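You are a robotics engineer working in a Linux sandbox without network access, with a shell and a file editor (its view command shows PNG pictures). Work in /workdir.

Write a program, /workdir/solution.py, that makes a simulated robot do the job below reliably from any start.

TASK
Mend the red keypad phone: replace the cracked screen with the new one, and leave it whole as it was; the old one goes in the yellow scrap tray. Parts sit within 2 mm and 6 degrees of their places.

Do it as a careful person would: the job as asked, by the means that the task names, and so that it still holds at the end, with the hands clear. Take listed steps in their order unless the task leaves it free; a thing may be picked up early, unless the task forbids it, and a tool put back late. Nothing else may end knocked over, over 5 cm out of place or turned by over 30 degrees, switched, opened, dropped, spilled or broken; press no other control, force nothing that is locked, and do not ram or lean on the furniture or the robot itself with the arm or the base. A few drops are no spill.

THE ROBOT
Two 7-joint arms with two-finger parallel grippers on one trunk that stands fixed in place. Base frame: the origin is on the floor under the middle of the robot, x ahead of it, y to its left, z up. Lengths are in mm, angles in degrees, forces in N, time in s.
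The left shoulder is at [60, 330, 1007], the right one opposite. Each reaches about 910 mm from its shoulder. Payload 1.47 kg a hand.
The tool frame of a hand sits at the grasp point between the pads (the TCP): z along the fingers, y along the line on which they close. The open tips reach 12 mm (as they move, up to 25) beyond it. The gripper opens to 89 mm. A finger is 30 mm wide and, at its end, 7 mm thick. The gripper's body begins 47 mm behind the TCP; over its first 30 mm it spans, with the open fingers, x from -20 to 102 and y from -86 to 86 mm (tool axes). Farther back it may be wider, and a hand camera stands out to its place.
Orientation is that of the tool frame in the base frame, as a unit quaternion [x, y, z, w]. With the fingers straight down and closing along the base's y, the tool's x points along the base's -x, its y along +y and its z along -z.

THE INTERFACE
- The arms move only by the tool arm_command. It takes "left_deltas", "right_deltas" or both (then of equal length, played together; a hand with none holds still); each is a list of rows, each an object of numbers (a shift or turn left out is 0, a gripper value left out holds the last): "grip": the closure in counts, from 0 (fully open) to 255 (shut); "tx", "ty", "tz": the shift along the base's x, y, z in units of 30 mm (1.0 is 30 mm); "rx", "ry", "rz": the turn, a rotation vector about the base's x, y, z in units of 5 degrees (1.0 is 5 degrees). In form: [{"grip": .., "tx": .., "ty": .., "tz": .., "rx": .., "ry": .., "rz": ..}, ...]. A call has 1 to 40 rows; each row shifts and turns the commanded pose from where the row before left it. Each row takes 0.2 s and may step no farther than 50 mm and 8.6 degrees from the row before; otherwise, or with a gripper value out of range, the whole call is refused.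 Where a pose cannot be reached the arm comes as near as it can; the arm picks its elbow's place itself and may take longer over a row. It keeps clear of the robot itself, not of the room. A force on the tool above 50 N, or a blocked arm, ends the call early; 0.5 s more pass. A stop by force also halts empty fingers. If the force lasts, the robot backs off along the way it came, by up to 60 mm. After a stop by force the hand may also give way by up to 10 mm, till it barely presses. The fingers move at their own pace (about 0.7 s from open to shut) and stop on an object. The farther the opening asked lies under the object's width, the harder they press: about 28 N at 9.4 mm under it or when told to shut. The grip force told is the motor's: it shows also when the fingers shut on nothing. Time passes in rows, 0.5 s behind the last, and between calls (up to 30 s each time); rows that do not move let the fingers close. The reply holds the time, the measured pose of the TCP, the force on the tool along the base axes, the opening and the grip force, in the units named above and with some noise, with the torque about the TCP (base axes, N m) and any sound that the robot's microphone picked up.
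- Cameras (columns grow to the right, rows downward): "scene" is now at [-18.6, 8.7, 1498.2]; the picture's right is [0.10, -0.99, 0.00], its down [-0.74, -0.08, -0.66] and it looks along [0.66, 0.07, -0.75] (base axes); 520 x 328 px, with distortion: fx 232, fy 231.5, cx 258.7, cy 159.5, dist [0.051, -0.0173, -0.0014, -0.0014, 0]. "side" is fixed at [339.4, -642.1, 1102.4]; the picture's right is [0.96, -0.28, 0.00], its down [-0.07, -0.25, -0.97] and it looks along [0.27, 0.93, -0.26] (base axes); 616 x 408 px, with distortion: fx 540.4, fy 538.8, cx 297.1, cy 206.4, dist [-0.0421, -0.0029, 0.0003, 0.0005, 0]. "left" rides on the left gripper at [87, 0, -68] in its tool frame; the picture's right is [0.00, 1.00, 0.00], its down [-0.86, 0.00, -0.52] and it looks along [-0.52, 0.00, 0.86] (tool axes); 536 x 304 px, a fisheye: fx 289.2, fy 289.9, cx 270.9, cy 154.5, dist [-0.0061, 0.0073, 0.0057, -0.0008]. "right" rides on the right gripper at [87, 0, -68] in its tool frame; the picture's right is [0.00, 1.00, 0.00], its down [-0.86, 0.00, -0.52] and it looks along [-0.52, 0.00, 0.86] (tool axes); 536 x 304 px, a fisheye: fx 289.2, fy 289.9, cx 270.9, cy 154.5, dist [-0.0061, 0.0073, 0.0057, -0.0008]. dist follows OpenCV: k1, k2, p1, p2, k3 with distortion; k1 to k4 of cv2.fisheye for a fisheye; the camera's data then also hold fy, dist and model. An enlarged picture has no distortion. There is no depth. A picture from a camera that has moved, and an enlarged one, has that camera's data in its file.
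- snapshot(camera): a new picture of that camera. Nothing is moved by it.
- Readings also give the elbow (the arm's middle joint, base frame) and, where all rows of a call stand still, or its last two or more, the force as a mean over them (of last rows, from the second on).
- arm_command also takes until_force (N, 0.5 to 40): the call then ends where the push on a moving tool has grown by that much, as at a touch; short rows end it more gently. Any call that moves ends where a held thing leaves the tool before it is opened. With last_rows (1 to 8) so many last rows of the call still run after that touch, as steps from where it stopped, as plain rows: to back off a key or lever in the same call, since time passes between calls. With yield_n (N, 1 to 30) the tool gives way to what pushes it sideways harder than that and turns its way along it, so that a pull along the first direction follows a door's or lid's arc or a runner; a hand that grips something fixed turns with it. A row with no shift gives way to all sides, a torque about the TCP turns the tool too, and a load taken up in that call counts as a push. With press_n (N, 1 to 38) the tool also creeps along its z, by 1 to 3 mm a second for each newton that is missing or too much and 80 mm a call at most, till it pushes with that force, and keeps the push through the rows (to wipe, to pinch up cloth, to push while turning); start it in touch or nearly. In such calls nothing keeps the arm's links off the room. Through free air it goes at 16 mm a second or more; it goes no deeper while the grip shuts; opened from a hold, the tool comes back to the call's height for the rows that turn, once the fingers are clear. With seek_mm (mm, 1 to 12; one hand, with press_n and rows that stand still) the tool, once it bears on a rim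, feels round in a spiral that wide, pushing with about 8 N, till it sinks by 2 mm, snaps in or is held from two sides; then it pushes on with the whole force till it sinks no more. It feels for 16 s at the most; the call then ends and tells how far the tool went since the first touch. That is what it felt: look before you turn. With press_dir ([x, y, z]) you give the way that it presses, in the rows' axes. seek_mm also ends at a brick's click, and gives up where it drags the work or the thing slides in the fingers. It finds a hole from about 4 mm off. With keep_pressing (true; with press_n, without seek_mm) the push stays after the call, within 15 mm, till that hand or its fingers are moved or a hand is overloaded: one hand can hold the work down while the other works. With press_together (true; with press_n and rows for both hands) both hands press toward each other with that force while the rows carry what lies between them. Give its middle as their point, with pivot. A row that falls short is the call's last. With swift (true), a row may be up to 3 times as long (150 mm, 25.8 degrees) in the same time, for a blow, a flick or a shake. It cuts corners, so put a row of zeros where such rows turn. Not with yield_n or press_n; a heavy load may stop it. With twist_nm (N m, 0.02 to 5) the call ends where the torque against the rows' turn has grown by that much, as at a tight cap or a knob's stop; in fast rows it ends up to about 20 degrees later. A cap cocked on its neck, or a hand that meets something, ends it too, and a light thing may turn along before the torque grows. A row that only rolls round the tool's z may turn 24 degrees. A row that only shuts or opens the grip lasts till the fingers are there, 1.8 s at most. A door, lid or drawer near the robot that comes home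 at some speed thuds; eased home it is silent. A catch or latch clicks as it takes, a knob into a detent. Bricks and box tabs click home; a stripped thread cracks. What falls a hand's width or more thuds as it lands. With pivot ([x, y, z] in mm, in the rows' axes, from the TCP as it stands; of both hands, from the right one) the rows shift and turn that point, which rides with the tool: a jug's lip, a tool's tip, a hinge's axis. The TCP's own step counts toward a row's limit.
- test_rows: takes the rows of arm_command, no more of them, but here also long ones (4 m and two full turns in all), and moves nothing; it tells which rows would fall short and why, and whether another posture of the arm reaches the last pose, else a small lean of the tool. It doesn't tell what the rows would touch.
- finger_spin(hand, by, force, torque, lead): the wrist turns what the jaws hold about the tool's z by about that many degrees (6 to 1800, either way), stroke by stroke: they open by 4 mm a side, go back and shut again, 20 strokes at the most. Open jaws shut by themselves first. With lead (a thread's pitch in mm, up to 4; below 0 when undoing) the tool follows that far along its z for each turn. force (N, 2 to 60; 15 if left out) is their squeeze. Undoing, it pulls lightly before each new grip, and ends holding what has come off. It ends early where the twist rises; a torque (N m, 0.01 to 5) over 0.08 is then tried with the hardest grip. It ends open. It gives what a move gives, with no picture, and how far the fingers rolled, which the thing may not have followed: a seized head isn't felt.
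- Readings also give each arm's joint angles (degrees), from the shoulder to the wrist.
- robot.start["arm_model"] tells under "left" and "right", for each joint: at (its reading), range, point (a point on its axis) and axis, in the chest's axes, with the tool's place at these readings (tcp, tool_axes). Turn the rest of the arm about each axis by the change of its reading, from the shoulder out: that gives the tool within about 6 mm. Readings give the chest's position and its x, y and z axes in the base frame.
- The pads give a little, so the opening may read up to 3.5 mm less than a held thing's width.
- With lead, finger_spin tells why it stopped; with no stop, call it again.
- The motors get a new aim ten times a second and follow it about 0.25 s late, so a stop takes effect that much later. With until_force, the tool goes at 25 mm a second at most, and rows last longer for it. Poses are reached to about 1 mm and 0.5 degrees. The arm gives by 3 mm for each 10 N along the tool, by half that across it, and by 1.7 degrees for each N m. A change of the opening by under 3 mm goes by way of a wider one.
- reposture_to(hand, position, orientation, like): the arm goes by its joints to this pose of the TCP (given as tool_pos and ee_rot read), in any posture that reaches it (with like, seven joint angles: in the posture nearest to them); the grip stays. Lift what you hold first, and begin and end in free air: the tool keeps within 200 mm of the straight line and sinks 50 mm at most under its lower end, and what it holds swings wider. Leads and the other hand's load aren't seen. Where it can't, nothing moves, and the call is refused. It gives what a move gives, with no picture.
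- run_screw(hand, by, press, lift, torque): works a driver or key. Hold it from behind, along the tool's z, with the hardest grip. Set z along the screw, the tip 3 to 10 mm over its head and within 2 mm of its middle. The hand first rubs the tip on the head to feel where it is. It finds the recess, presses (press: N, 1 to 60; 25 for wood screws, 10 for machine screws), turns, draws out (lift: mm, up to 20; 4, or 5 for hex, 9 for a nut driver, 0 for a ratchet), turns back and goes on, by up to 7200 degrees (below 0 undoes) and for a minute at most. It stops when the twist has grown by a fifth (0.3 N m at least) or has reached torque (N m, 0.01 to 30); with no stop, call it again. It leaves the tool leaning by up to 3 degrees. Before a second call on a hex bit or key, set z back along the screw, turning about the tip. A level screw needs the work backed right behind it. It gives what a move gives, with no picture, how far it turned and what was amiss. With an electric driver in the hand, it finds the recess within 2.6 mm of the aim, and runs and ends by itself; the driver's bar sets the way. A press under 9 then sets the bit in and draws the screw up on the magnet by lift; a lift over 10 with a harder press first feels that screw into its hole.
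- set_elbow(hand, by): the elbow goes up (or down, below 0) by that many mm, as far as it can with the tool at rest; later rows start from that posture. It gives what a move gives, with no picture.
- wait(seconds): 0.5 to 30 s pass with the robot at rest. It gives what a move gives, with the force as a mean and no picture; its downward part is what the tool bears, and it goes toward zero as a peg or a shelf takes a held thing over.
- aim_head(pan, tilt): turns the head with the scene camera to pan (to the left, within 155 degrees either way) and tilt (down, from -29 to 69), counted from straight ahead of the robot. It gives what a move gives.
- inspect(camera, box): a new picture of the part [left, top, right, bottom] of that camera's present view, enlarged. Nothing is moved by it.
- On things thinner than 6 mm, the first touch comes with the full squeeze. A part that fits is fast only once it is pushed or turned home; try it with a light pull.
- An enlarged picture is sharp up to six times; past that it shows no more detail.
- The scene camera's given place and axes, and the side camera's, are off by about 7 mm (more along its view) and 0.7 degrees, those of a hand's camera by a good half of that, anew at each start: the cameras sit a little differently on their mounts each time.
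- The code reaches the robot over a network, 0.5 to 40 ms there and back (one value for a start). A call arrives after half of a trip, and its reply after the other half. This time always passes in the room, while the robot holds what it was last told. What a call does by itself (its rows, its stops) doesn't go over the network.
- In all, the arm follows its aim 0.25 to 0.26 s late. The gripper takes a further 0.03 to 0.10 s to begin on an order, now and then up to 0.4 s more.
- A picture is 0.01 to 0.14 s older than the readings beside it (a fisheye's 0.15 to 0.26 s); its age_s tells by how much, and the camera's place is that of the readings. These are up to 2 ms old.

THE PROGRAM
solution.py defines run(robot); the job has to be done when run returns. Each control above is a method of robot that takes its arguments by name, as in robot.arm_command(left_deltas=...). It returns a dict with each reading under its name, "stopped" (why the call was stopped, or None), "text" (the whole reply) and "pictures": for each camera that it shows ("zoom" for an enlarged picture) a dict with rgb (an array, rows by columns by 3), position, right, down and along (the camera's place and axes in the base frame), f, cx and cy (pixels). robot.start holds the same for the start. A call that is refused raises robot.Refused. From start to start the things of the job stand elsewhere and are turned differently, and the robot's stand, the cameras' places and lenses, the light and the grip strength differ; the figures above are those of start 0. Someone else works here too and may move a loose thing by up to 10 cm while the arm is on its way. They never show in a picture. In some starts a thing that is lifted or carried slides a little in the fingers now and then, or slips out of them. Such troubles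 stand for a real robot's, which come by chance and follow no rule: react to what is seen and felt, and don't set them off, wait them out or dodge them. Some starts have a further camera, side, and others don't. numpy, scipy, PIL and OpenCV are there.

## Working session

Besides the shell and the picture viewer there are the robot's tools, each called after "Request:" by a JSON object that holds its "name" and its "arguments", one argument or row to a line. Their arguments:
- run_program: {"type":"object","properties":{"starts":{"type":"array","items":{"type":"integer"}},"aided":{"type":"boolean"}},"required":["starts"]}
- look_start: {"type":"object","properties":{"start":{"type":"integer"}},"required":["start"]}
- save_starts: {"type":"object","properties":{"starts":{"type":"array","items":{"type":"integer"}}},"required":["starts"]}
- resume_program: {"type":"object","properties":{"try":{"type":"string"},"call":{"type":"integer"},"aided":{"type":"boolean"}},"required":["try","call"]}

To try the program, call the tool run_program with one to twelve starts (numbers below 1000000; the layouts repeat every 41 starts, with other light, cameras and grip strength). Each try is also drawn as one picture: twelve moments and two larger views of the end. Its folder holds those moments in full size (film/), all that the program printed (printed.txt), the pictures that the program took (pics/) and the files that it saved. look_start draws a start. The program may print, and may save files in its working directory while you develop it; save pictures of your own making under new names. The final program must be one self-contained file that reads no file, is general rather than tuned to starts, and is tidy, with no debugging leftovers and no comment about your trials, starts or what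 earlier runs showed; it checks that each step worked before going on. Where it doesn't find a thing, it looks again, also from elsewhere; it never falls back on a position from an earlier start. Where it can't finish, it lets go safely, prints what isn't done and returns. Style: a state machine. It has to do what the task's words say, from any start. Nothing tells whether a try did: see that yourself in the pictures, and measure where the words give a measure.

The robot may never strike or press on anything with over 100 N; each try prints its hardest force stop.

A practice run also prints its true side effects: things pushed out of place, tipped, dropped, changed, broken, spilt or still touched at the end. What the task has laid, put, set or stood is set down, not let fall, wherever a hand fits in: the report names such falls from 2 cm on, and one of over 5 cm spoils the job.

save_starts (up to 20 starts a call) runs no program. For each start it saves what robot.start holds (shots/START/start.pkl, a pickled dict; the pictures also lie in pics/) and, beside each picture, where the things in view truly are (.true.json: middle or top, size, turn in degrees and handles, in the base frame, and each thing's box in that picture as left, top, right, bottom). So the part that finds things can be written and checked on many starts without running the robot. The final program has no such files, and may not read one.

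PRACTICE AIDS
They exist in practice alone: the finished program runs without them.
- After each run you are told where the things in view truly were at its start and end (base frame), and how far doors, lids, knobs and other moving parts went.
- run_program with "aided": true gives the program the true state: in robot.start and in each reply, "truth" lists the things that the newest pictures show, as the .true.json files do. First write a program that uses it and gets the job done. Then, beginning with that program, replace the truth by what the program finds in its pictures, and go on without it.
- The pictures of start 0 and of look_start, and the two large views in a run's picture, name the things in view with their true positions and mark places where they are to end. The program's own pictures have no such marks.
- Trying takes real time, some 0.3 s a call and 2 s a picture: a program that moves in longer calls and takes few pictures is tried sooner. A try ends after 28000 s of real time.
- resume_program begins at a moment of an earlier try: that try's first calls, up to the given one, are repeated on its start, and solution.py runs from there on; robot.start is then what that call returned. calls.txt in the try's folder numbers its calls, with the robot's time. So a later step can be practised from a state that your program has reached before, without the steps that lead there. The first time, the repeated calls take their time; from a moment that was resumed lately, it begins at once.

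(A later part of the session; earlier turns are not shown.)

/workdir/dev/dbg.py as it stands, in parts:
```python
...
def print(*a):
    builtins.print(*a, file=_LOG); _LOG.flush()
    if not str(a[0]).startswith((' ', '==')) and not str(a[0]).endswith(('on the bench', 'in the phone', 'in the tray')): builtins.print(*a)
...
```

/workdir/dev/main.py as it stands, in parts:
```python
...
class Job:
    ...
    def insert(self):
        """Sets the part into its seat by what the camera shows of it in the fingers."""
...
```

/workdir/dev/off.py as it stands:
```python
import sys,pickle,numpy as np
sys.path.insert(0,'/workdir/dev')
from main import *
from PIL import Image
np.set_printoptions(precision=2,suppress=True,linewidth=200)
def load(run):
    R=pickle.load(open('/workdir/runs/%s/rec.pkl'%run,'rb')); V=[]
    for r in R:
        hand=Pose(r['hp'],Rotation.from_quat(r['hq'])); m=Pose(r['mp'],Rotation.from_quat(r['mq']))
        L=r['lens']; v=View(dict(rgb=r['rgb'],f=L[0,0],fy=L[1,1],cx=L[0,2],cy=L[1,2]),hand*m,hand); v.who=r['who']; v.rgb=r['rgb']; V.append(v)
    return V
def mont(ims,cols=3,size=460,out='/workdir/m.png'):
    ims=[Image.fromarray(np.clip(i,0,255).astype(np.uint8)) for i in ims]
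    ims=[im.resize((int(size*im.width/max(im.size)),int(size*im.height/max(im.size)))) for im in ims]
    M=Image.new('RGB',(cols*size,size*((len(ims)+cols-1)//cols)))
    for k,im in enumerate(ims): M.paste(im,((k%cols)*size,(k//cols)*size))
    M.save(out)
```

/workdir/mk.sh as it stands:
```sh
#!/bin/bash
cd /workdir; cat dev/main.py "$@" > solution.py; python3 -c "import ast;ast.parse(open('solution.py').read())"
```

Request:
{"name": "run_program", "arguments": {
  "starts": [984,985,986,987,988,989,990,991,992,993,994,995]
}}

```text
start 984: the program ran to its end; ended at 734 s after 659 calls; force stops 0; side effects: none; picture: runs/030_start984/film.png
truly, at the start (base frame, mm): new screen middle [560.0, -54.0, 749.0], turned -73.0 degrees; red front shell middle [700.0, 160.0, 760.0], turned -90.0 degrees; red battery cover middle [700.0, 160.0, 768.0], turned -90.0 degrees; yellow scrap tray top [681.0, 33.0, 744.0], turned 88.0 degrees; kitchen scale tare button middle [514.0, -305.0, 797.0], slid to -0.0 (shut 0.0, open 2.0); kitchen scale middle [600.0, -250.0, 787.0], turned -90.0 degrees; top left small parts cabinet drawer middle [805.0, -230.0, 1026.0], slid to 0.0 (shut 0.0, open 125.0)
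truly, at the end (base frame, mm): new screen middle [722.0, 160.0, 759.0], turned -90.0 degrees; red front shell middle [700.0, 160.0, 760.0], turned -90.0 degrees; red battery cover middle [700.0, 160.0, 768.0], turned -90.0 degrees; cracked screen middle [682.0, 31.0, 746.0], turned -90.0 degrees; yellow scrap tray top [681.0, 33.0, 744.0], turned 88.0 degrees; kitchen scale tare button middle [514.0, -305.0, 797.0], slid to -0.0 (shut 0.0, open 2.0); yellow scrap tray middle [681.0, 33.0, 752.0], turned 88.0 degrees; phone leaflet middle [985.0, 157.0, 873.0], turned -80.0 degrees; kitchen scale middle [600.0, -250.0, 787.0], turned -90.0 degrees; top left small parts cabinet drawer middle [805.0, -230.0, 1026.0], slid to 0.0 (shut 0.0, open 125.0); second left small parts cabinet drawer middle [805.0, -230.0, 953.0], slid to 0.0 (shut 0.0, open 125.0); third left small parts cabinet drawer middle [805.0, -230.0, 880.0], slid to 0.0 (shut 0.0, open 125.0)
truly, parts that move: kitchen scale tare button slides from 0 (shut) to 2 (open) mm: -0 at the start, -0 to -0 on the way, -0 at the end; top left small parts cabinet drawer slides from 0 (shut) to 125 (open) mm: 0 at the start, 0 to 0 on the way, 0 at the end; second left small parts cabinet drawer slides from 0 (shut) to 125 (open) mm: 0 at the start, 0 to 0 on the way, 0 at the end; third left small parts cabinet drawer slides from 0 (shut) to 125 (open) mm: 0 at the start, 0 to 0 on the way, 0 at the end; top left drawer slides from 0 (shut) to 280 (open) mm: 0 at the start, 0 to 0 on the way, 0 at the end; lower left drawer slides from 0 (shut) to 280 (open) mm: 0 at the start, 0 to 0 on the way, 0 at the end
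phone found at [700.1 160.2 739.8]
cover: on the bench
battery: on the bench
inner frame: on the bench
board: on the bench
cracked screen: in the tray
new screen: in the phone
board: in the phone
inner frame: in the phone
battery: in the phone
cover: in the phone
cracked screen: in the tray
the phone is mended

start 985: the program ran to its end; ended at 579 s after 510 calls; force stops 0; side effects: none; picture: runs/030_start985/film.png
truly, at the start (base frame, mm): new screen middle [520.0, 83.0, 742.0], turned -126.0 degrees; red front shell middle [700.0, 160.0, 760.0], turned -90.0 degrees; red battery cover middle [700.0, 160.0, 768.0], turned -90.0 degrees; yellow scrap tray top [720.0, -5.0, 744.0], turned -90.0 degrees; kitchen scale tare button middle [514.0, -305.0, 797.0], slid to -0.0 (shut 0.0, open 2.0); kitchen scale middle [600.0, -250.0, 787.0], turned -90.0 degrees; top left small parts cabinet drawer middle [805.0, -230.0, 1026.0], slid to 0.0 (shut 0.0, open 125.0)
truly, at the end (base frame, mm): new screen middle [723.0, 160.0, 759.0], turned -90.0 degrees; red front shell middle [700.0, 160.0, 760.0], turned -90.0 degrees; red battery cover middle [700.0, 160.0, 768.0], turned -90.0 degrees; cracked screen middle [720.0, -10.0, 746.0], turned -90.0 degrees; yellow scrap tray top [720.0, -5.0, 744.0], turned -90.0 degrees; kitchen scale tare button middle [514.0, -305.0, 797.0], slid to -0.0 (shut 0.0, open 2.0); phone leaflet middle [970.0, 139.0, 873.0], turned -94.0 degrees; yellow scrap tray middle [720.0, -5.0, 752.0], turned -90.0 degrees; kitchen scale middle [600.0, -250.0, 787.0], turned -90.0 degrees; top left small parts cabinet drawer middle [805.0, -230.0, 1026.0], slid to 0.0 (shut 0.0, open 125.0); second left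 small parts cabinet drawer middle [805.0, -230.0, 953.0], slid to 0.0 (shut 0.0, open 125.0); top second small parts cabinet drawer middle [902.0, -230.0, 1026.0], slid to 0.0 (shut 0.0, open 125.0); third left small parts cabinet drawer middle [805.0, -230.0, 880.0], slid to 0.0 (shut 0.0, open 125.0); second second small parts cabinet drawer middle [902.0, -230.0, 953.0], slid to 0.0 (shut 0.0, open 125.0)
truly, parts that move: kitchen scale tare button slides from 0 (shut) to 2 (open) mm: -0 at the start, -0 to -0 on the way, -0 at the end; top left small parts cabinet drawer slides from 0 (shut) to 125 (open) mm: 0 at the start, 0 to 0 on the way, 0 at the end; second left small parts cabinet drawer slides from 0 (shut) to 125 (open) mm: 0 at the start, 0 to 0 on the way, 0 at the end; third left small parts cabinet drawer slides from 0 (shut) to 125 (open) mm: 0 at the start, 0 to 0 on the way, 0 at the end; bottom left small parts cabinet drawer slides from 0 (shut) to 125 (open) mm: 0 at the start, 0 to 0 on the way, 0 at the end; third second small parts cabinet drawer slides from 0 (shut) to 125 (open) mm: 0 at the start, 0 to 0 on the way, 0 at the end; second second small parts cabinet drawer slides from 0 (shut) to 125 (open) mm: 0 at the start, 0 to 0 on the way, 0 at the end; bottom second small parts cabinet drawer slides from 0 (shut) to 125 (open) mm: 0 at the start, 0 to 0 on the way, 0 at the end
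phone found at [700.2 160.  740.3]
cover: on the bench
battery: on the bench
inner frame: on the bench
board: on the bench
cracked screen: in the tray
new screen: in the phone
board: in the phone
inner frame: in the phone
battery: in the phone
cover: in the phone
cracked screen: in the tray
the phone is mended

start 986: the program ran to its end; ended at 590 s after 535 calls; force stops 0; side effects: none; picture: runs/030_start986/film.png
truly, at the start (base frame, mm): new screen middle [439.0, 136.0, 749.0], turned -97.0 degrees; red front shell middle [600.0, 260.0, 760.0], turned -90.0 degrees; red battery cover middle [600.0, 260.0, 768.0], turned -90.0 degrees; yellow scrap tray top [620.0, 95.0, 744.0], turned -90.0 degrees; kitchen scale middle [500.0, -150.0, 787.0], turned -90.0 degrees; kitchen scale tare button middle [414.0, -205.0, 797.0], slid to -0.0 (shut 0.0, open 2.0); yellow scrap tray middle [620.0, 95.0, 752.0], turned -90.0 degrees; bottom left small parts cabinet drawer middle [704.0, -130.0, 807.0], slid to 0.0 (shut 0.0, open 125.0); top left drawer middle [475.0, -216.0, 649.0], slid to 0.0 (shut 0.0, open 280.0)
truly, at the end (base frame, mm): new screen middle [622.0, 260.0, 759.0], turned -90.0 degrees; red front shell middle [600.0, 260.0, 760.0], turned -90.0 degrees; red battery cover middle [600.0, 260.0, 768.0], turned -90.0 degrees; cracked screen middle [619.0, 92.0, 746.0], turned -90.0 degrees; yellow scrap tray top [620.0, 95.0, 744.0], turned -90.0 degrees; phone leaflet middle [804.0, 258.0, 873.0], turned -92.0 degrees; kitchen scale tare button middle [414.0, -205.0, 797.0], slid to -0.0 (shut 0.0, open 2.0); yellow scrap tray middle [620.0, 95.0, 752.0], turned -90.0 degrees; kitchen scale middle [500.0,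 -150.0, 787.0], turned -90.0 degrees; top left small parts cabinet drawer middle [704.0, -130.0, 1026.0], slid to 0.0 (shut 0.0, open 125.0); second left small parts cabinet drawer middle [704.0, -130.0, 953.0], slid to 0.0 (shut 0.0, open 125.0); black pen middle [477.0, -588.0, 784.0], turned -17.0 degrees; rose gold phone middle [416.0, -615.0, 783.0], turned -17.0 degrees; dark green phone middle [420.0, -633.0, 790.0], turned -25.0 degrees; top second small parts cabinet drawer middle [801.0, -130.0, 1026.0], slid to 0.0 (shut 0.0, open 125.0); third left small parts cabinet drawer middle [704.0, -130.0, 880.0], slid to 0.0 (shut 0.0, open 125.0)
truly, parts that move: kitchen scale tare button slides from 0 (shut) to 2 (open) mm: -0 at the start, -0 to -0 on the way, -0 at the end; bottom left small parts cabinet drawer slides from 0 (shut) to 125 (open) mm: 0 at the start, 0 to 0 on the way, 0 at the end; top left drawer slides from 0 (shut) to 280 (open) mm: 0 at the start, 0 to 0 on the way, 0 at the end; lower left drawer slides from 0 (shut) to 280 (open) mm: 0 at the start, 0 to 0 on the way, 0 at the end; top left small parts cabinet drawer slides from 0 (shut) to 125 (open) mm: 0 at the start, 0 to 0 on the way, 0 at the end; second left small parts cabinet drawer slides from 0 (shut) to 125 (open) mm: 0 at the start, 0 to 0 on the way, 0 at the end; top second small parts cabinet drawer slides from 0 (shut) to 125 (open) mm: 0 at the start, 0 to 0 on the way, 0 at the end; third left small parts cabinet drawer slides from 0 (shut) to 125 (open) mm: 0 at the start, 0 to 0 on the way, 0 at the end
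phone found at [600.3 259.9 739.9]
cover: on the bench
battery: on the bench
inner frame: on the bench
board: on the bench
cracked screen: in the tray
new screen: in the phone
board: in the phone
inner frame: in the phone
battery: in the phone
cover: in the phone
cracked screen: in the tray
the phone is mended

start 987: the program ran to its end; ended at 556 s after 508 calls; force stops 0; side effects: none; picture: runs/030_start987/film.png
truly, at the start (base frame, mm): new screen middle [561.0, 122.0, 751.0], turned -97.0 degrees; red front shell middle [700.0, 260.0, 760.0], turned -90.0 degrees; red battery cover middle [700.0, 260.0, 768.0], turned -90.0 degrees; yellow scrap tray top [699.0, 103.0, 744.0], turned -173.0 degrees; kitchen scale tare button middle [514.0, -205.0, 797.0], slid to -0.0 (shut 0.0, open 2.0); kitchen scale middle [600.0, -150.0, 787.0], turned -90.0 degrees; yellow scrap tray middle [699.0, 103.0, 752.0], turned -173.0 degrees; top left drawer middle [575.0, -216.0, 649.0], slid to 0.0 (shut 0.0, open 280.0)
truly, at the end (base frame, mm): new screen middle [723.0, 260.0, 759.0], turned -90.0 degrees; red front shell middle [700.0, 260.0, 760.0], turned -90.0 degrees; red battery cover middle [700.0, 260.0, 768.0], turned -90.0 degrees; cracked screen middle [698.0, 101.0, 746.0], turned -90.0 degrees; yellow scrap tray top [699.0, 103.0, 744.0], turned -173.0 degrees; phone leaflet middle [949.0, 321.0, 873.0], turned -104.0 degrees; yellow scrap tray middle [699.0, 103.0, 752.0], turned -173.0 degrees; kitchen scale tare button middle [514.0, -205.0, 797.0], slid to -0.0 (shut 0.0, open 2.0); top left small parts cabinet drawer middle [804.0, -130.0, 1026.0], slid to 0.0 (shut 0.0, open 125.0); second left small parts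 cabinet drawer middle [804.0, -130.0, 953.0], slid to 0.0 (shut 0.0, open 125.0); kitchen scale middle [600.0, -150.0, 787.0], turned -90.0 degrees; third left small parts cabinet drawer middle [804.0, -130.0, 880.0], slid to 0.0 (shut 0.0, open 125.0); second second small parts cabinet drawer middle [901.0, -130.0, 953.0], slid to 0.0 (shut 0.0, open 125.0); rose gold phone middle [516.0, -615.0, 783.0], turned -17.0 degrees
truly, parts that move: kitchen scale tare button slides from 0 (shut) to 2 (open) mm: -0 at the start, -0 to -0 on the way, -0 at the end; top left drawer slides from 0 (shut) to 280 (open) mm: 0 at the start, 0 to 0 on the way, 0 at the end; lower left drawer slides from 0 (shut) to 280 (open) mm: 0 at the start, 0 to 0 on the way, 0 at the end; top left small parts cabinet drawer slides from 0 (shut) to 125 (open) mm: 0 at the start, 0 to 0 on the way, 0 at the end; second left small parts cabinet drawer slides from 0 (shut) to 125 (open) mm: 0 at the start, 0 to 0 on the way, 0 at the end; third left small parts cabinet drawer slides from 0 (shut) to 125 (open) mm: 0 at the start, 0 to 0 on the way, 0 at the end; second second small parts cabinet drawer slides from 0 (shut) to 125 (open) mm: 0 at the start, 0 to 0 on the way, 0 at the end
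phone found at [700.  259.9 739.8]
cover: on the bench
battery: on the bench
inner frame: on the bench
board: on the bench
cracked screen: in the tray
new screen: in the phone
board: in the phone
inner frame: in the phone
battery: in the phone
cover: in the phone
cracked screen: in the tray
the phone is mended

start 988: the program ran to its end; ended at 567 s after 511 calls; force stops 0; side effects: none; picture: runs/030_start988/film.png
truly, at the start (base frame, mm): new screen middle [578.0, -51.0, 749.0], turned -91.0 degrees; red front shell middle [700.0, 160.0, 760.0], turned -90.0 degrees; red battery cover middle [700.0, 160.0, 768.0], turned -90.0 degrees; yellow scrap tray top [719.0, 31.0, 744.0], turned -54.0 degrees; kitchen scale tare button middle [514.0, -305.0, 797.0], slid to -0.0 (shut 0.0, open 2.0); kitchen scale middle [600.0, -250.0, 787.0], turned -90.0 degrees; top left small parts cabinet drawer middle [804.0, -230.0, 1026.0], slid to 0.0 (shut 0.0, open 125.0); second left small parts cabinet drawer middle [804.0, -230.0, 953.0], slid to 0.0 (shut 0.0, open 125.0); third left small parts cabinet drawer middle [804.0, -230.0, 880.0], slid to 0.0 (shut 0.0, open 125.0); yellow scrap tray middle [719.0, 31.0, 752.0], turned -54.0 degrees; bottom left small parts cabinet drawer middle [804.0, -230.0, 807.0], slid to 0.0 (shut 0.0, open 125.0)
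truly, at the end (base frame, mm): new screen middle [723.0, 160.0, 759.0], turned -90.0 degrees; red front shell middle [700.0, 160.0, 760.0], turned -90.0 degrees; red battery cover middle [700.0, 160.0, 768.0], turned -90.0 degrees; cracked screen middle [720.0, 28.0, 746.0], turned -90.0 degrees; yellow scrap tray top [719.0, 31.0, 744.0], turned -54.0 degrees; phone leaflet middle [920.0, 252.0, 873.0], turned -93.0 degrees; yellow scrap tray middle [719.0, 31.0, 752.0], turned -54.0 degrees; kitchen scale tare button middle [514.0, -305.0, 797.0], slid to -0.0 (shut 0.0, open 2.0); kitchen scale middle [600.0, -250.0, 787.0], turned -90.0 degrees; top left small parts cabinet drawer middle [804.0, -230.0, 1026.0], slid to 0.0 (shut 0.0, open 125.0); second left small parts cabinet drawer middle [804.0, -230.0, 953.0], slid to 0.0 (shut 0.0, open 125.0); top second small parts cabinet drawer middle [901.0, -230.0, 1026.0], slid to 0.0 (shut 0.0, open 125.0); third left small parts cabinet drawer middle [804.0, -230.0, 880.0], slid to 0.0 (shut 0.0, open 125.0); second second small parts cabinet drawer middle [901.0, -230.0, 953.0], slid to 0.0 (shut 0.0, open 125.0)
truly, parts that move: kitchen scale tare button slides from 0 (shut) to 2 (open) mm: -0 at the start, -0 to -0 on the way, -0 at the end; top left small parts cabinet drawer slides from 0 (shut) to 125 (open) mm: 0 at the start, 0 to 0 on the way, 0 at the end; second left small parts cabinet drawer slides from 0 (shut) to 125 (open) mm: 0 at the start, 0 to 0 on the way, 0 at the end; third left small parts cabinet drawer slides from 0 (shut) to 125 (open) mm: 0 at the start, 0 to 0 on the way, 0 at the end; bottom left small parts cabinet drawer slides from 0 (shut) to 125 (open) mm: 0 at the start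, 0 to 0 on the way, 0 at the end; top second small parts cabinet drawer slides from 0 (shut) to 125 (open) mm: 0 at the start, 0 to 0 on the way, 0 at the end; second second small parts cabinet drawer slides from 0 (shut) to 125 (open) mm: 0 at the start, 0 to 0 on the way, 0 at the end; third second small parts cabinet drawer slides from 0 (shut) to 125 (open) mm: 0 at the start, 0 to 0 on the way, 0 at the end
phone found at [700.  160.1 739.8]
cover: on the bench
battery: on the bench
inner frame: on the bench
board: on the bench
cracked screen: in the tray
new screen: in the phone
board: in the phone
inner frame: in the phone
battery: in the phone
cover: in the phone
cracked screen: in the tray
the phone is mended

start 989: the program ran to its end; ended at 592 s after 536 calls; force stops 0; side effects: none; picture: runs/030_start989/film.png
truly, at the start (base frame, mm): new screen middle [391.0, 103.0, 742.0], turned -98.0 degrees; red front shell middle [550.0, 160.0, 760.0], turned -90.0 degrees; red battery cover middle [550.0, 160.0, 768.0], turned -90.0 degrees; yellow scrap tray top [557.0, 18.0, 744.0], turned -164.0 degrees; kitchen scale middle [450.0, -250.0, 787.0], turned -90.0 degrees; yellow scrap tray middle [557.0, 18.0, 752.0], turned -164.0 degrees; kitchen scale tare button middle [364.0, -305.0, 797.0], slid to -0.0 (shut 0.0, open 2.0); phone leaflet middle [786.0, 131.0, 873.0], turned -82.0 degrees
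truly, at the end (base frame, mm): new screen middle [572.0, 159.0, 759.0], turned -90.0 degrees; red front shell middle [550.0, 160.0, 760.0], turned -90.0 degrees; red battery cover middle [550.0, 160.0, 768.0], turned -90.0 degrees; cracked screen middle [555.0, 16.0, 746.0], turned -90.0 degrees; yellow scrap tray top [557.0, 18.0, 744.0], turned -164.0 degrees; top left small parts cabinet drawer middle [654.0, -230.0, 1026.0], slid to 0.0 (shut 0.0, open 125.0); kitchen scale tare button middle [364.0, -305.0, 797.0], slid to -0.0 (shut 0.0, open 2.0); phone leaflet middle [786.0, 131.0, 873.0], turned -82.0 degrees; second left small parts cabinet drawer middle [654.0, -230.0, 953.0], slid to 0.0 (shut 0.0, open 125.0); kitchen scale middle [450.0, -250.0, 787.0], turned -90.0 degrees; yellow scrap tray middle [557.0, 18.0, 752.0], turned -164.0 degrees; third left small parts cabinet drawer middle [654.0, -230.0, 880.0], slid to 0.0 (shut 0.0, open 125.0); second second small parts cabinet drawer middle [751.0, -230.0, 953.0], slid to 0.0 (shut 0.0, open 125.0); bottom left small parts cabinet drawer middle [654.0, -230.0, 807.0], slid to 0.0 (shut 0.0, open 125.0); third second small parts cabinet drawer middle [751.0, -230.0, 880.0], slid to 0.0 (shut 0.0, open 125.0)
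truly, parts that move: kitchen scale tare button slides from 0 (shut) to 2 (open) mm: -0 at the start, -0 to -0 on the way, -0 at the end; top left drawer slides from 0 (shut) to 280 (open) mm: 0 at the start, 0 to 0 on the way, 0 at the end; top left small parts cabinet drawer slides from 0 (shut) to 125 (open) mm: 0 at the start, 0 to 0 on the way, 0 at the end; second left small parts cabinet drawer slides from 0 (shut) to 125 (open) mm: 0 at the start, 0 to 0 on the way, 0 at the end; third left small parts cabinet drawer slides from 0 (shut) to 125 (open) mm: 0 at the start, 0 to 0 on the way, 0 at the end; second second small parts cabinet drawer slides from 0 (shut) to 125 (open) mm: 0 at the start, 0 to 0 on the way, 0 at the end; bottom left small parts cabinet drawer slides from 0 (shut) to 125 (open) mm: 0 at the start, 0 to 0 on the way, 0 at the end; third second small parts cabinet drawer slides from 0 (shut) to 125 (open) mm: 0 at the start, 0 to 0 on the way, 0 at the end
phone found at [550.3 160.1 740.2]
cover: on the bench
battery: on the bench
inner frame: on the bench
board: on the bench
cracked screen: in the tray
new screen: in the phone
board: in the phone
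inner frame: in the phone
battery: in the phone
cover: in the phone
cracked screen: in the tray
the phone is mended

start 990: the program ran to its end; ended at 639 s after 579 calls; force stops 0; side effects: none; picture: runs/030_start990/film.png
truly, at the start (base frame, mm): new screen middle [612.0, 94.0, 742.0], turned -100.0 degrees; red front shell middle [700.0, 210.0, 760.0], turned -90.0 degrees; red battery cover middle [700.0, 210.0, 768.0], turned -90.0 degrees; yellow scrap tray top [720.0, 45.0, 744.0], turned -90.0 degrees; kitchen scale tare button middle [514.0, -255.0, 797.0], slid to -0.0 (shut 0.0, open 2.0); kitchen scale middle [600.0, -200.0, 787.0], turned -90.0 degrees; yellow scrap tray middle [720.0, 45.0, 752.0], turned -90.0 degrees; top left drawer middle [575.0, -266.0, 649.0], slid to 0.0 (shut 0.0, open 280.0)
truly, at the end (base frame, mm): new screen middle [723.0, 210.0, 759.0], turned -90.0 degrees; red front shell middle [700.0, 210.0, 760.0], turned -90.0 degrees; red battery cover middle [700.0, 210.0, 768.0], turned -90.0 degrees; cracked screen middle [720.0, 43.0, 746.0], turned -90.0 degrees; yellow scrap tray top [718.0, 45.0, 744.0], turned -90.0 degrees; kitchen scale tare button middle [514.0, -255.0, 797.0], slid to -0.0 (shut 0.0, open 2.0); phone leaflet middle [977.0, 199.0, 873.0], turned -105.0 degrees; yellow scrap tray middle [718.0, 45.0, 752.0], turned -90.0 degrees; kitchen scale middle [600.0, -200.0, 787.0], turned -90.0 degrees; second left small parts cabinet drawer middle [804.0, -180.0, 953.0], slid to 0.0 (shut 0.0, open 125.0); third left small parts cabinet drawer middle [804.0, -180.0, 880.0], slid to 0.0 (shut 0.0, open 125.0); second second small parts cabinet drawer middle [901.0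, -180.0, 953.0], slid to 0.0 (shut 0.0, open 125.0)
truly, parts that move: kitchen scale tare button slides from 0 (shut) to 2 (open) mm: -0 at the start, -0 to -0 on the way, -0 at the end; top left drawer slides from 0 (shut) to 280 (open) mm: 0 at the start, 0 to 0 on the way, 0 at the end; lower left drawer slides from 0 (shut) to 280 (open) mm: 0 at the start, 0 to 0 on the way, 0 at the end; second left small parts cabinet drawer slides from 0 (shut) to 125 (open) mm: 0 at the start, 0 to 0 on the way, 0 at the end; third left small parts cabinet drawer slides from 0 (shut) to 125 (open) mm: 0 at the start, 0 to 0 on the way, 0 at the end; second second small parts cabinet drawer slides from 0 (shut) to 125 (open) mm: 0 at the start, 0 to 0 on the way, 0 at the end
phone found at [700.  210.  740.1]
cover: on the bench
battery: on the bench
inner frame: on the bench
board: on the bench
cracked screen: in the tray
new screen: not seen where it was
new screen: in the phone
board: did not go home
board: in the phone
inner frame: in the phone
battery: in the phone
cover: in the phone
cracked screen: in the tray
the phone is mended

start 991: the program ran to its end; ended at 650 s after 585 calls; force stops 0; side effects: none; picture: runs/030_start991/film.png
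truly, at the start (base frame, mm): new screen middle [535.0, -20.0, 748.0], turned -91.0 degrees; red front shell middle [700.0, 160.0, 760.0], turned -90.0 degrees; red battery cover middle [700.0, 160.0, 768.0], turned -90.0 degrees; yellow scrap tray top [720.0, -5.0, 744.0], turned -90.0 degrees; kitchen scale tare button middle [514.0, -305.0, 797.0], slid to -0.0 (shut 0.0, open 2.0); kitchen scale middle [600.0, -250.0, 787.0], turned -90.0 degrees
truly, at the end (base frame, mm): new screen middle [723.0, 159.0, 759.0], turned -90.0 degrees; red front shell middle [700.0, 160.0, 760.0], turned -90.0 degrees; red battery cover middle [700.0, 160.0, 768.0], turned -90.0 degrees; cracked screen middle [722.0, -8.0, 746.0], turned -90.0 degrees; yellow scrap tray top [720.0, -5.0, 744.0], turned -90.0 degrees; phone leaflet middle [899.0, 262.0, 873.0], turned -91.0 degrees; kitchen scale tare button middle [514.0, -305.0, 797.0], slid to -0.0 (shut 0.0, open 2.0); yellow scrap tray middle [720.0, -5.0, 752.0], turned -90.0 degrees; kitchen scale middle [600.0, -250.0, 787.0], turned -90.0 degrees; second left small parts cabinet drawer middle [804.0, -230.0, 953.0], slid to 0.0 (shut 0.0, open 125.0); third left small parts cabinet drawer middle [804.0, -230.0, 880.0], slid to 0.0 (shut 0.0, open 125.0)
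truly, parts that move: kitchen scale tare button slides from 0 (shut) to 2 (open) mm: -0 at the start, -0 to -0 on the way, -0 at the end; top left drawer slides from 0 (shut) to 280 (open) mm: 0 at the start, 0 to 0 on the way, 0 at the end; lower left drawer slides from 0 (shut) to 280 (open) mm: 0 at the start, 0 to 0 on the way, 0 at the end; second left small parts cabinet drawer slides from 0 (shut) to 125 (open) mm: 0 at the start, 0 to 0 on the way, 0 at the end; third left small parts cabinet drawer slides from 0 (shut) to 125 (open) mm: 0 at the start, 0 to 0 on the way, 0 at the end
phone found at [700.1 159.8 739.8]
cover: on the bench
battery: on the bench
inner frame: on the bench
board: on the bench
cracked screen: in the tray
new screen: sits askew in the fingers
new screen: in the phone
board: in the phone
inner frame: in the phone
battery: in the phone
cover: in the phone
cracked screen: in the tray
the phone is mended

start 992: the program ran to its end; ended at 565 s after 507 calls; force stops 0; side effects: none; picture: runs/030_start992/film.png
truly, at the start (base frame, mm): new screen middle [520.0, 178.0, 742.0], turned -118.0 degrees; red front shell middle [700.0, 210.0, 760.0], turned -90.0 degrees; red battery cover middle [700.0, 210.0, 768.0], turned -90.0 degrees; yellow scrap tray top [720.0, 45.0, 744.0], turned -90.0 degrees; kitchen scale tare button middle [514.0, -255.0, 797.0], slid to -0.0 (shut 0.0, open 2.0); kitchen scale middle [600.0, -200.0, 787.0], turned -90.0 degrees; top left small parts cabinet drawer middle [805.0, -180.0, 1026.0], slid to 0.0 (shut 0.0, open 125.0)
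truly, at the end (base frame, mm): new screen middle [722.0, 210.0, 759.0], turned -90.0 degrees; red front shell middle [700.0, 210.0, 760.0], turned -90.0 degrees; red battery cover middle [700.0, 210.0, 768.0], turned -90.0 degrees; cracked screen middle [721.0, 42.0, 746.0], turned -90.0 degrees; yellow scrap tray top [720.0, 45.0, 744.0], turned -90.0 degrees; phone leaflet middle [898.0, 174.0, 873.0], turned -87.0 degrees; kitchen scale tare button middle [514.0, -255.0, 797.0], slid to -0.0 (shut 0.0, open 2.0); yellow scrap tray middle [720.0, 45.0, 752.0], turned -90.0 degrees; kitchen scale middle [600.0, -200.0, 787.0], turned -90.0 degrees; top left small parts cabinet drawer middle [805.0, -180.0, 1026.0], slid to 0.0 (shut 0.0, open 125.0); second left small parts cabinet drawer middle [805.0, -180.0, 953.0], slid to 0.0 (shut 0.0, open 125.0); top second small parts cabinet drawer middle [902.0, -180.0, 1026.0], slid to 0.0 (shut 0.0, open 125.0); third left small parts cabinet drawer middle [805.0, -180.0, 880.0], slid to 0.0 (shut 0.0, open 125.0); second second small parts cabinet drawer middle [902.0, -180.0, 953.0], slid to 0.0 (shut 0.0, open 125.0)
truly, parts that move: kitchen scale tare button slides from 0 (shut) to 2 (open) mm: -0 at the start, -0 to -0 on the way, -0 at the end; top left small parts cabinet drawer slides from 0 (shut) to 125 (open) mm: 0 at the start, 0 to 0 on the way, 0 at the end; second left small parts cabinet drawer slides from 0 (shut) to 125 (open) mm: 0 at the start, 0 to 0 on the way, 0 at the end; third left small parts cabinet drawer slides from 0 (shut) to 125 (open) mm: 0 at the start, 0 to 0 on the way, 0 at the end; bottom left small parts cabinet drawer slides from 0 (shut) to 125 (open) mm: 0 at the start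, 0 to 0 on the way, 0 at the end; third second small parts cabinet drawer slides from 0 (shut) to 125 (open) mm: 0 at the start, 0 to 0 on the way, 0 at the end; second second small parts cabinet drawer slides from 0 (shut) to 125 (open) mm: 0 at the start, 0 to 0 on the way, 0 at the end; bottom second small parts cabinet drawer slides from 0 (shut) to 125 (open) mm: 0 at the start, 0 to 0 on the way, 0 at the end
phone found at [699.9 209.8 740.2]
cover: on the bench
battery: on the bench
inner frame: on the bench
board: on the bench
cracked screen: in the tray
new screen: in the phone
board: in the phone
inner frame: in the phone
battery: in the phone
cover: in the phone
cracked screen: in the tray
the phone is mended

start 993: the program ran to its end; ended at 570 s after 522 calls; force stops 0; side effects: none; picture: runs/030_start993/film.png
truly, at the start (base frame, mm): new screen middle [433.0, 145.0, 742.0], turned -87.0 degrees; red front shell middle [600.0, 160.0, 760.0], turned -90.0 degrees; red battery cover middle [600.0, 160.0, 768.0], turned -90.0 degrees; yellow scrap tray top [620.0, -5.0, 744.0], turned -90.0 degrees; kitchen scale middle [500.0, -250.0, 787.0], turned -90.0 degrees; yellow scrap tray middle [620.0, -5.0, 752.0], turned -90.0 degrees; kitchen scale tare button middle [414.0, -305.0, 797.0], slid to -0.0 (shut 0.0, open 2.0); phone leaflet middle [862.0, 206.0, 873.0], turned -89.0 degrees
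truly, at the end (base frame, mm): new screen middle [622.0, 159.0, 759.0], turned -90.0 degrees; red front shell middle [600.0, 160.0, 760.0], turned -90.0 degrees; red battery cover middle [600.0, 160.0, 768.0], turned -90.0 degrees; cracked screen middle [618.0, -9.0, 746.0], turned -90.0 degrees; yellow scrap tray top [620.0, -5.0, 744.0], turned -90.0 degrees; kitchen scale tare button middle [414.0, -305.0, 797.0], slid to -0.0 (shut 0.0, open 2.0); phone leaflet middle [862.0, 206.0, 873.0], turned -89.0 degrees; yellow scrap tray middle [620.0, -5.0, 752.0], turned -90.0 degrees; kitchen scale middle [500.0, -250.0, 787.0], turned -90.0 degrees; second left small parts cabinet drawer middle [704.0, -230.0, 953.0], slid to 0.0 (shut 0.0, open 125.0); third left small parts cabinet drawer middle [704.0, -230.0, 880.0], slid to 0.0 (shut 0.0, open 125.0); second second small parts cabinet drawer middle [801.0, -230.0, 953.0], slid to 0.0 (shut 0.0, open 125.0); bottom left small parts cabinet drawer middle [704.0, -230.0, 807.0], slid to 0.0 (shut 0.0, open 125.0)
truly, parts that move: kitchen scale tare button slides from 0 (shut) to 2 (open) mm: -0 at the start, -0 to -0 on the way, -0 at the end; top left drawer slides from 0 (shut) to 280 (open) mm: 0 at the start, 0 to 0 on the way, 0 at the end; lower left drawer slides from 0 (shut) to 280 (open) mm: 0 at the start, 0 to 0 on the way, 0 at the end; second left small parts cabinet drawer slides from 0 (shut) to 125 (open) mm: 0 at the start, 0 to 0 on the way, 0 at the end; third left small parts cabinet drawer slides from 0 (shut) to 125 (open) mm: 0 at the start, 0 to 0 on the way, 0 at the end; second second small parts cabinet drawer slides from 0 (shut) to 125 (open) mm: 0 at the start, 0 to 0 on the way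, 0 at the end; bottom left small parts cabinet drawer slides from 0 (shut) to 125 (open) mm: 0 at the start, 0 to 0 on the way, 0 at the end
phone found at [600.  159.8 740.1]
cover: on the bench
battery: on the bench
inner frame: on the bench
board: on the bench
cracked screen: in the tray
new screen: in the phone
board: in the phone
inner frame: in the phone
battery: in the phone
cover: in the phone
cracked screen: in the tray
the phone is mended

start 994: the program ran to its end; ended at 568 s after 509 calls; force stops 0; side effects: none; picture: runs/030_start994/film.png
truly, at the start (base frame, mm): new screen middle [531.0, 169.0, 742.0], turned -104.0 degrees; red front shell middle [650.0, 210.0, 760.0], turned -90.0 degrees; red battery cover middle [650.0, 210.0, 768.0], turned -90.0 degrees; yellow scrap tray top [612.0, 31.0, 744.0], turned 91.0 degrees; kitchen scale middle [550.0, -200.0, 787.0], turned -90.0 degrees; kitchen scale tare button middle [464.0, -255.0, 797.0], slid to -0.0 (shut 0.0, open 2.0); top left small parts cabinet drawer middle [754.0, -180.0, 1026.0], slid to 0.0 (shut 0.0, open 125.0); second left small parts cabinet drawer middle [754.0, -180.0, 953.0], slid to 0.0 (shut 0.0, open 125.0); yellow scrap tray middle [612.0, 31.0, 752.0], turned 91.0 degrees; third left small parts cabinet drawer middle [754.0, -180.0, 880.0], slid to 0.0 (shut 0.0, open 125.0); bottom left small parts cabinet drawer middle [754.0, -180.0, 807.0], slid to 0.0 (shut 0.0, open 125.0); top second small parts cabinet drawer middle [851.0, -180.0, 1026.0], slid to 0.0 (shut 0.0, open 125.0); second second small parts cabinet drawer middle [851.0, -180.0, 953.0], slid to 0.0 (shut 0.0, open 125.0); top left drawer middle [525.0, -266.0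, 649.0], slid to 0.0 (shut 0.0, open 280.0); third second small parts cabinet drawer middle [851.0, -180.0, 880.0], slid to 0.0 (shut 0.0, open 125.0); phone leaflet middle [850.0, 218.0, 873.0], turned -94.0 degrees
truly, at the end (base frame, mm): new screen middle [673.0, 209.0, 759.0], turned -90.0 degrees; red front shell middle [650.0, 210.0, 760.0], turned -90.0 degrees; red battery cover middle [650.0, 210.0, 768.0], turned -90.0 degrees; cracked screen middle [612.0, 28.0, 746.0], turned -90.0 degrees; yellow scrap tray top [612.0, 31.0, 744.0], turned 91.0 degrees; phone leaflet middle [850.0, 218.0, 873.0], turned -94.0 degrees; kitchen scale tare button middle [464.0, -255.0, 797.0], slid to -0.0 (shut 0.0, open 2.0); yellow scrap tray middle [612.0, 31.0, 752.0], turned 91.0 degrees; kitchen scale middle [550.0, -200.0, 787.0], turned -90.0 degrees; top left small parts cabinet drawer middle [754.0, -180.0, 1026.0], slid to 0.0 (shut 0.0, open 125.0); second left small parts cabinet drawer middle [754.0, -180.0, 953.0], slid to 0.0 (shut 0.0, open 125.0); top second small parts cabinet drawer middle [851.0, -180.0, 1026.0], slid to 0.0 (shut 0.0, open 125.0); third left small parts cabinet drawer middle [754.0, -180.0, 880.0], slid to 0.0 (shut 0.0, open 125.0)
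truly, parts that move: kitchen scale tare button slides from 0 (shut) to 2 (open) mm: -0 at the start, -0 to -0 on the way, -0 at the end; top left small parts cabinet drawer slides from 0 (shut) to 125 (open) mm: 0 at the start, 0 to 0 on the way, 0 at the end; second left small parts cabinet drawer slides from 0 (shut) to 125 (open) mm: 0 at the start, 0 to 0 on the way, 0 at the end; third left small parts cabinet drawer slides from 0 (shut) to 125 (open) mm: 0 at the start, 0 to 0 on the way, 0 at the end; bottom left small parts cabinet drawer slides from 0 (shut) to 125 (open) mm: 0 at the start, 0 to 0 on the way, 0 at the end; top second small parts cabinet drawer slides from 0 (shut) to 125 (open) mm: 0 at the start, 0 to 0 on the way, 0 at the end; second second small parts cabinet drawer slides from 0 (shut) to 125 (open) mm: 0 at the start, 0 to 0 on the way, 0 at the end; top left drawer slides from 0 (shut) to 280 (open) mm: 0 at the start, 0 to 0 on the way, 0 at the end
phone found at [650.  210.1 740.1]
cover: on the bench
battery: on the bench
inner frame: on the bench
board: on the bench
cracked screen: in the tray
new screen: in the phone
board: in the phone
inner frame: in the phone
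battery: in the phone
cover: in the phone
cracked screen: in the tray
the phone is mended

start 995: the program ran to its end; ended at 590 s after 522 calls; force stops 0; side effects: none; picture: runs/030_start995/film.png
truly, at the start (base frame, mm): new screen middle [579.0, 150.0, 742.0], turned -56.0 degrees; red front shell middle [700.0, 210.0, 760.0], turned -90.0 degrees; red battery cover middle [700.0, 210.0, 768.0], turned -90.0 degrees; yellow scrap tray top [720.0, 45.0, 744.0], turned -90.0 degrees; kitchen scale tare button middle [514.0, -255.0, 797.0], slid to -0.0 (shut 0.0, open 2.0); kitchen scale middle [600.0, -200.0, 787.0], turned -90.0 degrees; yellow scrap tray middle [720.0, 45.0, 752.0], turned -90.0 degrees; top left drawer middle [575.0, -266.0, 649.0], slid to 0.0 (shut 0.0, open 280.0)
truly, at the end (base frame, mm): new screen middle [724.0, 209.0, 759.0], turned -90.0 degrees; red front shell middle [700.0, 210.0, 760.0], turned -90.0 degrees; red battery cover middle [700.0, 210.0, 768.0], turned -90.0 degrees; cracked screen middle [720.0, 43.0, 746.0], turned -90.0 degrees; yellow scrap tray top [720.0, 45.0, 744.0], turned -90.0 degrees; phone leaflet middle [935.0, 198.0, 873.0], turned -90.0 degrees; kitchen scale tare button middle [514.0, -255.0, 797.0], slid to -0.0 (shut 0.0, open 2.0); yellow scrap tray middle [720.0, 45.0, 752.0], turned -90.0 degrees; kitchen scale middle [600.0, -200.0, 787.0], turned -90.0 degrees; second left small parts cabinet drawer middle [804.0, -180.0, 953.0], slid to 0.0 (shut 0.0, open 125.0); third left small parts cabinet drawer middle [804.0, -180.0, 880.0], slid to 0.0 (shut 0.0, open 125.0)
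truly, parts that move: kitchen scale tare button slides from 0 (shut) to 2 (open) mm: -0 at the start, -0 to -0 on the way, -0 at the end; top left drawer slides from 0 (shut) to 280 (open) mm: 0 at the start, 0 to 0 on the way, 0 at the end; lower left drawer slides from 0 (shut) to 280 (open) mm: 0 at the start, 0 to 0 on the way, 0 at the end; second left small parts cabinet drawer slides from 0 (shut) to 125 (open) mm: 0 at the start, 0 to 0 on the way, 0 at the end; third left small parts cabinet drawer slides from 0 (shut) to 125 (open) mm: 0 at the start, 0 to 0 on the way, 0 at the end
phone found at [699.9 209.8 740.2]
cover: on the bench
battery: on the bench
inner frame: on the bench
board: on the bench
cracked screen: in the tray
new screen: in the phone
board: did not go home
board: in the phone
inner frame: in the phone
battery: in the phone
cover: in the phone
cracked screen: in the tray
the phone is mended
```

```bash
cd /workdir && cmp solution.py dev/main.py && cmp solution.py runs/030_start984/solution.py && echo "solution.py unchanged"; python3 - <<'E'
import glob,json,numpy as np,re
from PIL import Image
d='runs/030_start984'
fs=sorted(glob.glob(d+'/pics/*_zoom.json'),key=lambda f:int(f.split('/')[-1].split('_')[0]))
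out=[]
for f in fs:
    j=json.load(open(f)); p=np.array(j['position']); im=Image.open(f[:-5]+'.png')
    ray=np.array(j['along'])+np.array(j['right'])*(im.width/2-j['cx'])/j['f']+np.array(j['down'])*(im.height/2-j['cy'])/j['f']
    hit=p+ray*(750-p[2])/ray[2]
    out.append('%s:(%d,%d)z%d'%(f.split('/')[-1].split('_')[0],hit[0]-700,hit[1]-160,p[2]))
print(len(out)); print(' '.join(out))
E
```

```text
solution.py unchanged
133
003:(-66,44)z1500 008:(8,17)z1036 012:(0,10)z966 015:(3,4)z947 019:(1,-2)z970 025:(7,-1)z956 028:(9,15)z969 032:(8,-8)z968 035:(-73,13)z1211 039:(0,4)z940 042:(4,-10)z961 046:(3,17)z960 051:(-3,5)z897 061:(0,4)z852 066:(-13,6)z875 069:(-169,152)z873 081:(-152,147)z935 087:(-168,109)z949 090:(-146,174)z953 094:(-26,3)z938 097:(-17,12)z958 101:(-16,-5)z958 107:(-32,3)z895 115:(-40,4)z863 121:(-52,4)z874 124:(-53,172)z877 136:(-10,171)z929 139:(-7,176)z928 143:(3,2)z935 146:(5,-9)z955 149:(5,15)z954 155:(0,3)z892 164:(0,4)z853 169:(-10,5)z871 172:(-164,65)z870 183:(-149,60)z934 187:(-146,75)z938 190:(5,2)z929 193:(6,-5)z948 196:(6,12)z947 203:(-1,4)z887 214:(-3,5)z857 218:(-10,6)z870 221:(-24,106)z869 232:(-9,103)z924 236:(-1,110)z923 239:(18,3)z929 242:(22,-2)z942 245:(21,8)z943 249:(-74,11)z1212 255:(24,11)z902 266:(24,14)z870 270:(25,26)z889 274:(-15,-100)z889 277:(-18,-155)z889 290:(-15,-124)z931 293:(-12,-130)z935 296:(-72,15)z1211 299:(-72,14)z1212 303:(-135,-210)z931 306:(-139,-212)z933 312:(-139,-206)z867 320:(-140,-204)z836 324:(-147,-163)z873 327:(26,26)z888 334:(24,14)z871 342:(25,-3)z943 345:(23,9)z944 348:(-9,105)z925 352:(-2,110)z925 358:(-1,105)z866 366:(2,106)z834 371:(-26,108)z870 374:(-10,6)z870 385:(0,5)z857 392:(3,-8)z948 395:(6,14)z946 398:(-149,61)z933 401:(-147,74)z938 407:(-145,65)z878 418:(-139,65)z836 424:(-164,66)z871 427:(-10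,4)z870 437:(3,3)z852 448:(0,14)z955 451:(4,-9)z956 455:(-10,171)z929 458:(-8,175)z929 464:(-11,172)z865 473:(-11,172)z835 478:(-52,174)z877 481:(-53,4)z879 491:(-39,3)z864 497:(-13,13)z956 500:(-15,-6)z958 503:(-151,147)z936 507:(-168,107)z948 510:(-148,172)z951 516:(-147,148)z878 525:(-139,148)z834 529:(-170,150)z880 533:(-12,4)z875 541:(4,4)z853 552:(0,17)z959 556:(-13,-8)z973 559:(6,-40)z975 564:(-3,0)z898 574:(1,5)z854 578:(-16,5)z881 581:(-13,5)z877 588:(5,4)z854 599:(-2,16)z960 602:(-15,-13)z973 605:(8,-40)z976 611:(-4,0)z897 618:(0,4)z853 622:(-16,5)z879 625:(-14,5)z877 634:(4,3)z853 646:(-1,15)z961 649:(-14,-11)z974 652:(7,-39)z976 657:(-3,1)z900 664:(1,5)z853 669:(-15,3)z879 672:(-14,5)z878 682:(5,4)z853 693:(-1,18)z957 696:(-15,-9)z970 699:(5,-39)z973 703:(-16,-125)z931 706:(-12,-130)z930 709:(-74,13)z1209
```

```bash
cd /workdir && python3 - <<'E'
import sys; sys.path.insert(0,'dev')
from off import *
d='runs/030_start984/pics/%03d_zoom.png'
mont([np.array(Image.open(d%k).convert('RGB')) for k in (46,42,39,541,552,556,559,699)],4,380)
E
./mk.sh dev/dbg.py
```

```text
(no output)
```

View /workdir/m.png

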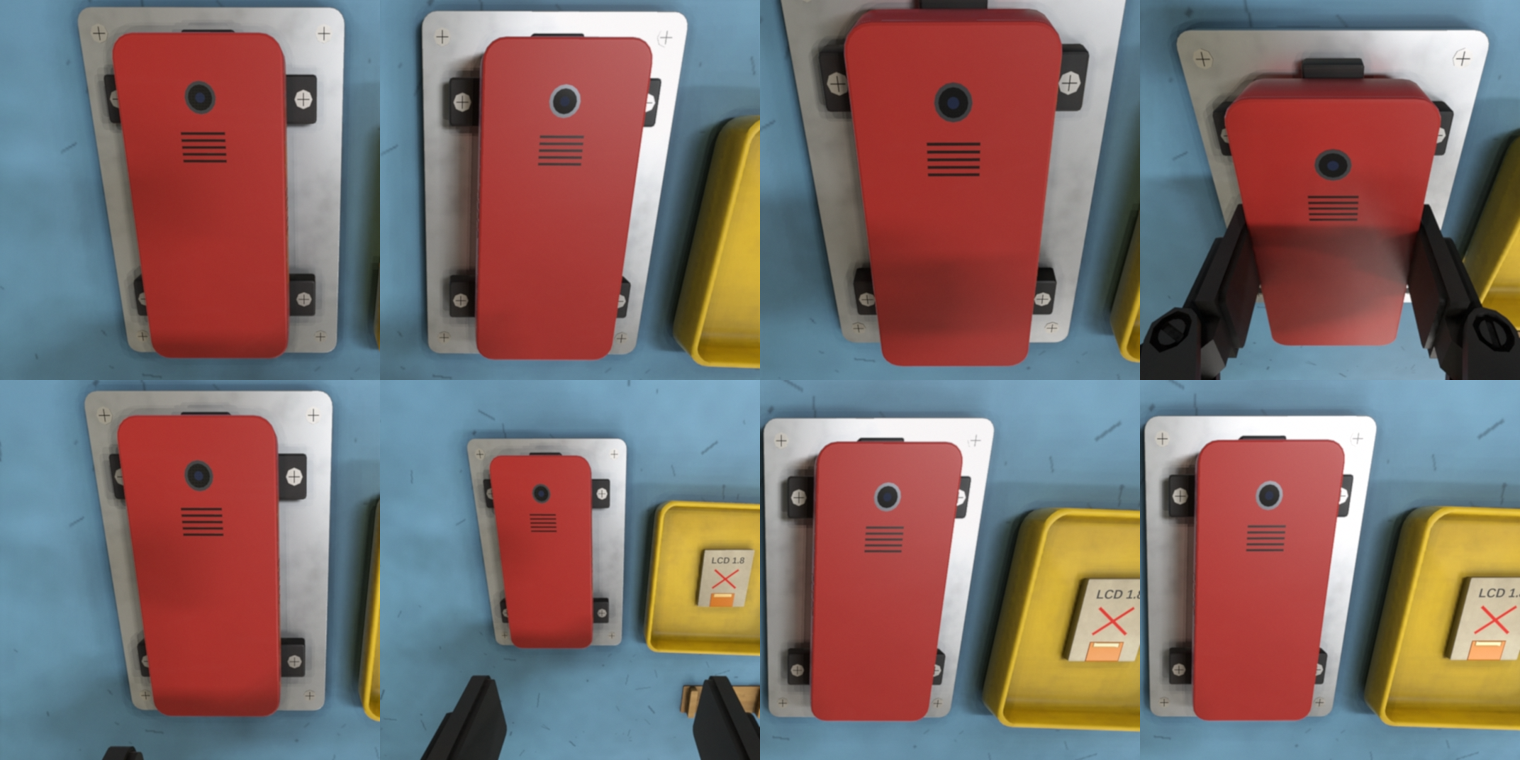

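Request:
{"name": "run_program", "arguments": {
  "starts": [984],
  "aided": true
}}

```text
start 984: the program ran to its end; ended at 556 s after 508 calls; force stops 0; side effects: none; picture: runs/031_start984/film.png
truly, at the start (base frame, mm): new screen middle [560.0, -54.0, 749.0], turned -73.0 degrees; red front shell middle [700.0, 160.0, 760.0], turned -90.0 degrees; red battery cover middle [700.0, 160.0, 768.0], turned -90.0 degrees; yellow scrap tray top [681.0, 33.0, 744.0], turned 88.0 degrees; kitchen scale tare button middle [514.0, -305.0, 797.0], slid to -0.0 (shut 0.0, open 2.0); kitchen scale middle [600.0, -250.0, 787.0], turned -90.0 degrees; top left small parts cabinet drawer middle [805.0, -230.0, 1026.0], slid to 0.0 (shut 0.0, open 125.0)
truly, at the end (base frame, mm): new screen middle [723.0, 159.0, 759.0], turned -90.0 degrees; red front shell middle [700.0, 160.0, 760.0], turned -90.0 degrees; red battery cover middle [700.0, 160.0, 768.0], turned -90.0 degrees; cracked screen middle [682.0, 32.0, 746.0], turned -90.0 degrees; yellow scrap tray top [681.0, 33.0, 744.0], turned 88.0 degrees; kitchen scale tare button middle [514.0, -305.0, 797.0], slid to -0.0 (shut 0.0, open 2.0); yellow scrap tray middle [681.0, 33.0, 752.0], turned 88.0 degrees; phone leaflet middle [985.0, 157.0, 873.0], turned -80.0 degrees; kitchen scale middle [600.0, -250.0, 787.0], turned -90.0 degrees; top left small parts cabinet drawer middle [805.0, -230.0, 1026.0], slid to 0.0 (shut 0.0, open 125.0); second left small parts cabinet drawer middle [805.0, -230.0, 953.0], slid to 0.0 (shut 0.0, open 125.0); third left small parts cabinet drawer middle [805.0, -230.0, 880.0], slid to 0.0 (shut 0.0, open 125.0)
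truly, parts that move: kitchen scale tare button slides from 0 (shut) to 2 (open) mm: -0 at the start, -0 to -0 on the way, -0 at the end; top left small parts cabinet drawer slides from 0 (shut) to 125 (open) mm: 0 at the start, 0 to 0 on the way, 0 at the end; second left small parts cabinet drawer slides from 0 (shut) to 125 (open) mm: 0 at the start, 0 to 0 on the way, 0 at the end; third left small parts cabinet drawer slides from 0 (shut) to 125 (open) mm: 0 at the start, 0 to 0 on the way, 0 at the end; top left drawer slides from 0 (shut) to 280 (open) mm: 0 at the start, 0 to 0 on the way, 0 at the end; lower left drawer slides from 0 (shut) to 280 (open) mm: 0 at the start, 0 to 0 on the way, 0 at the end
phone found at [700.2 160.4 740.3]
the phone is mended
END 556.5 105 real 839 cpu 37
```

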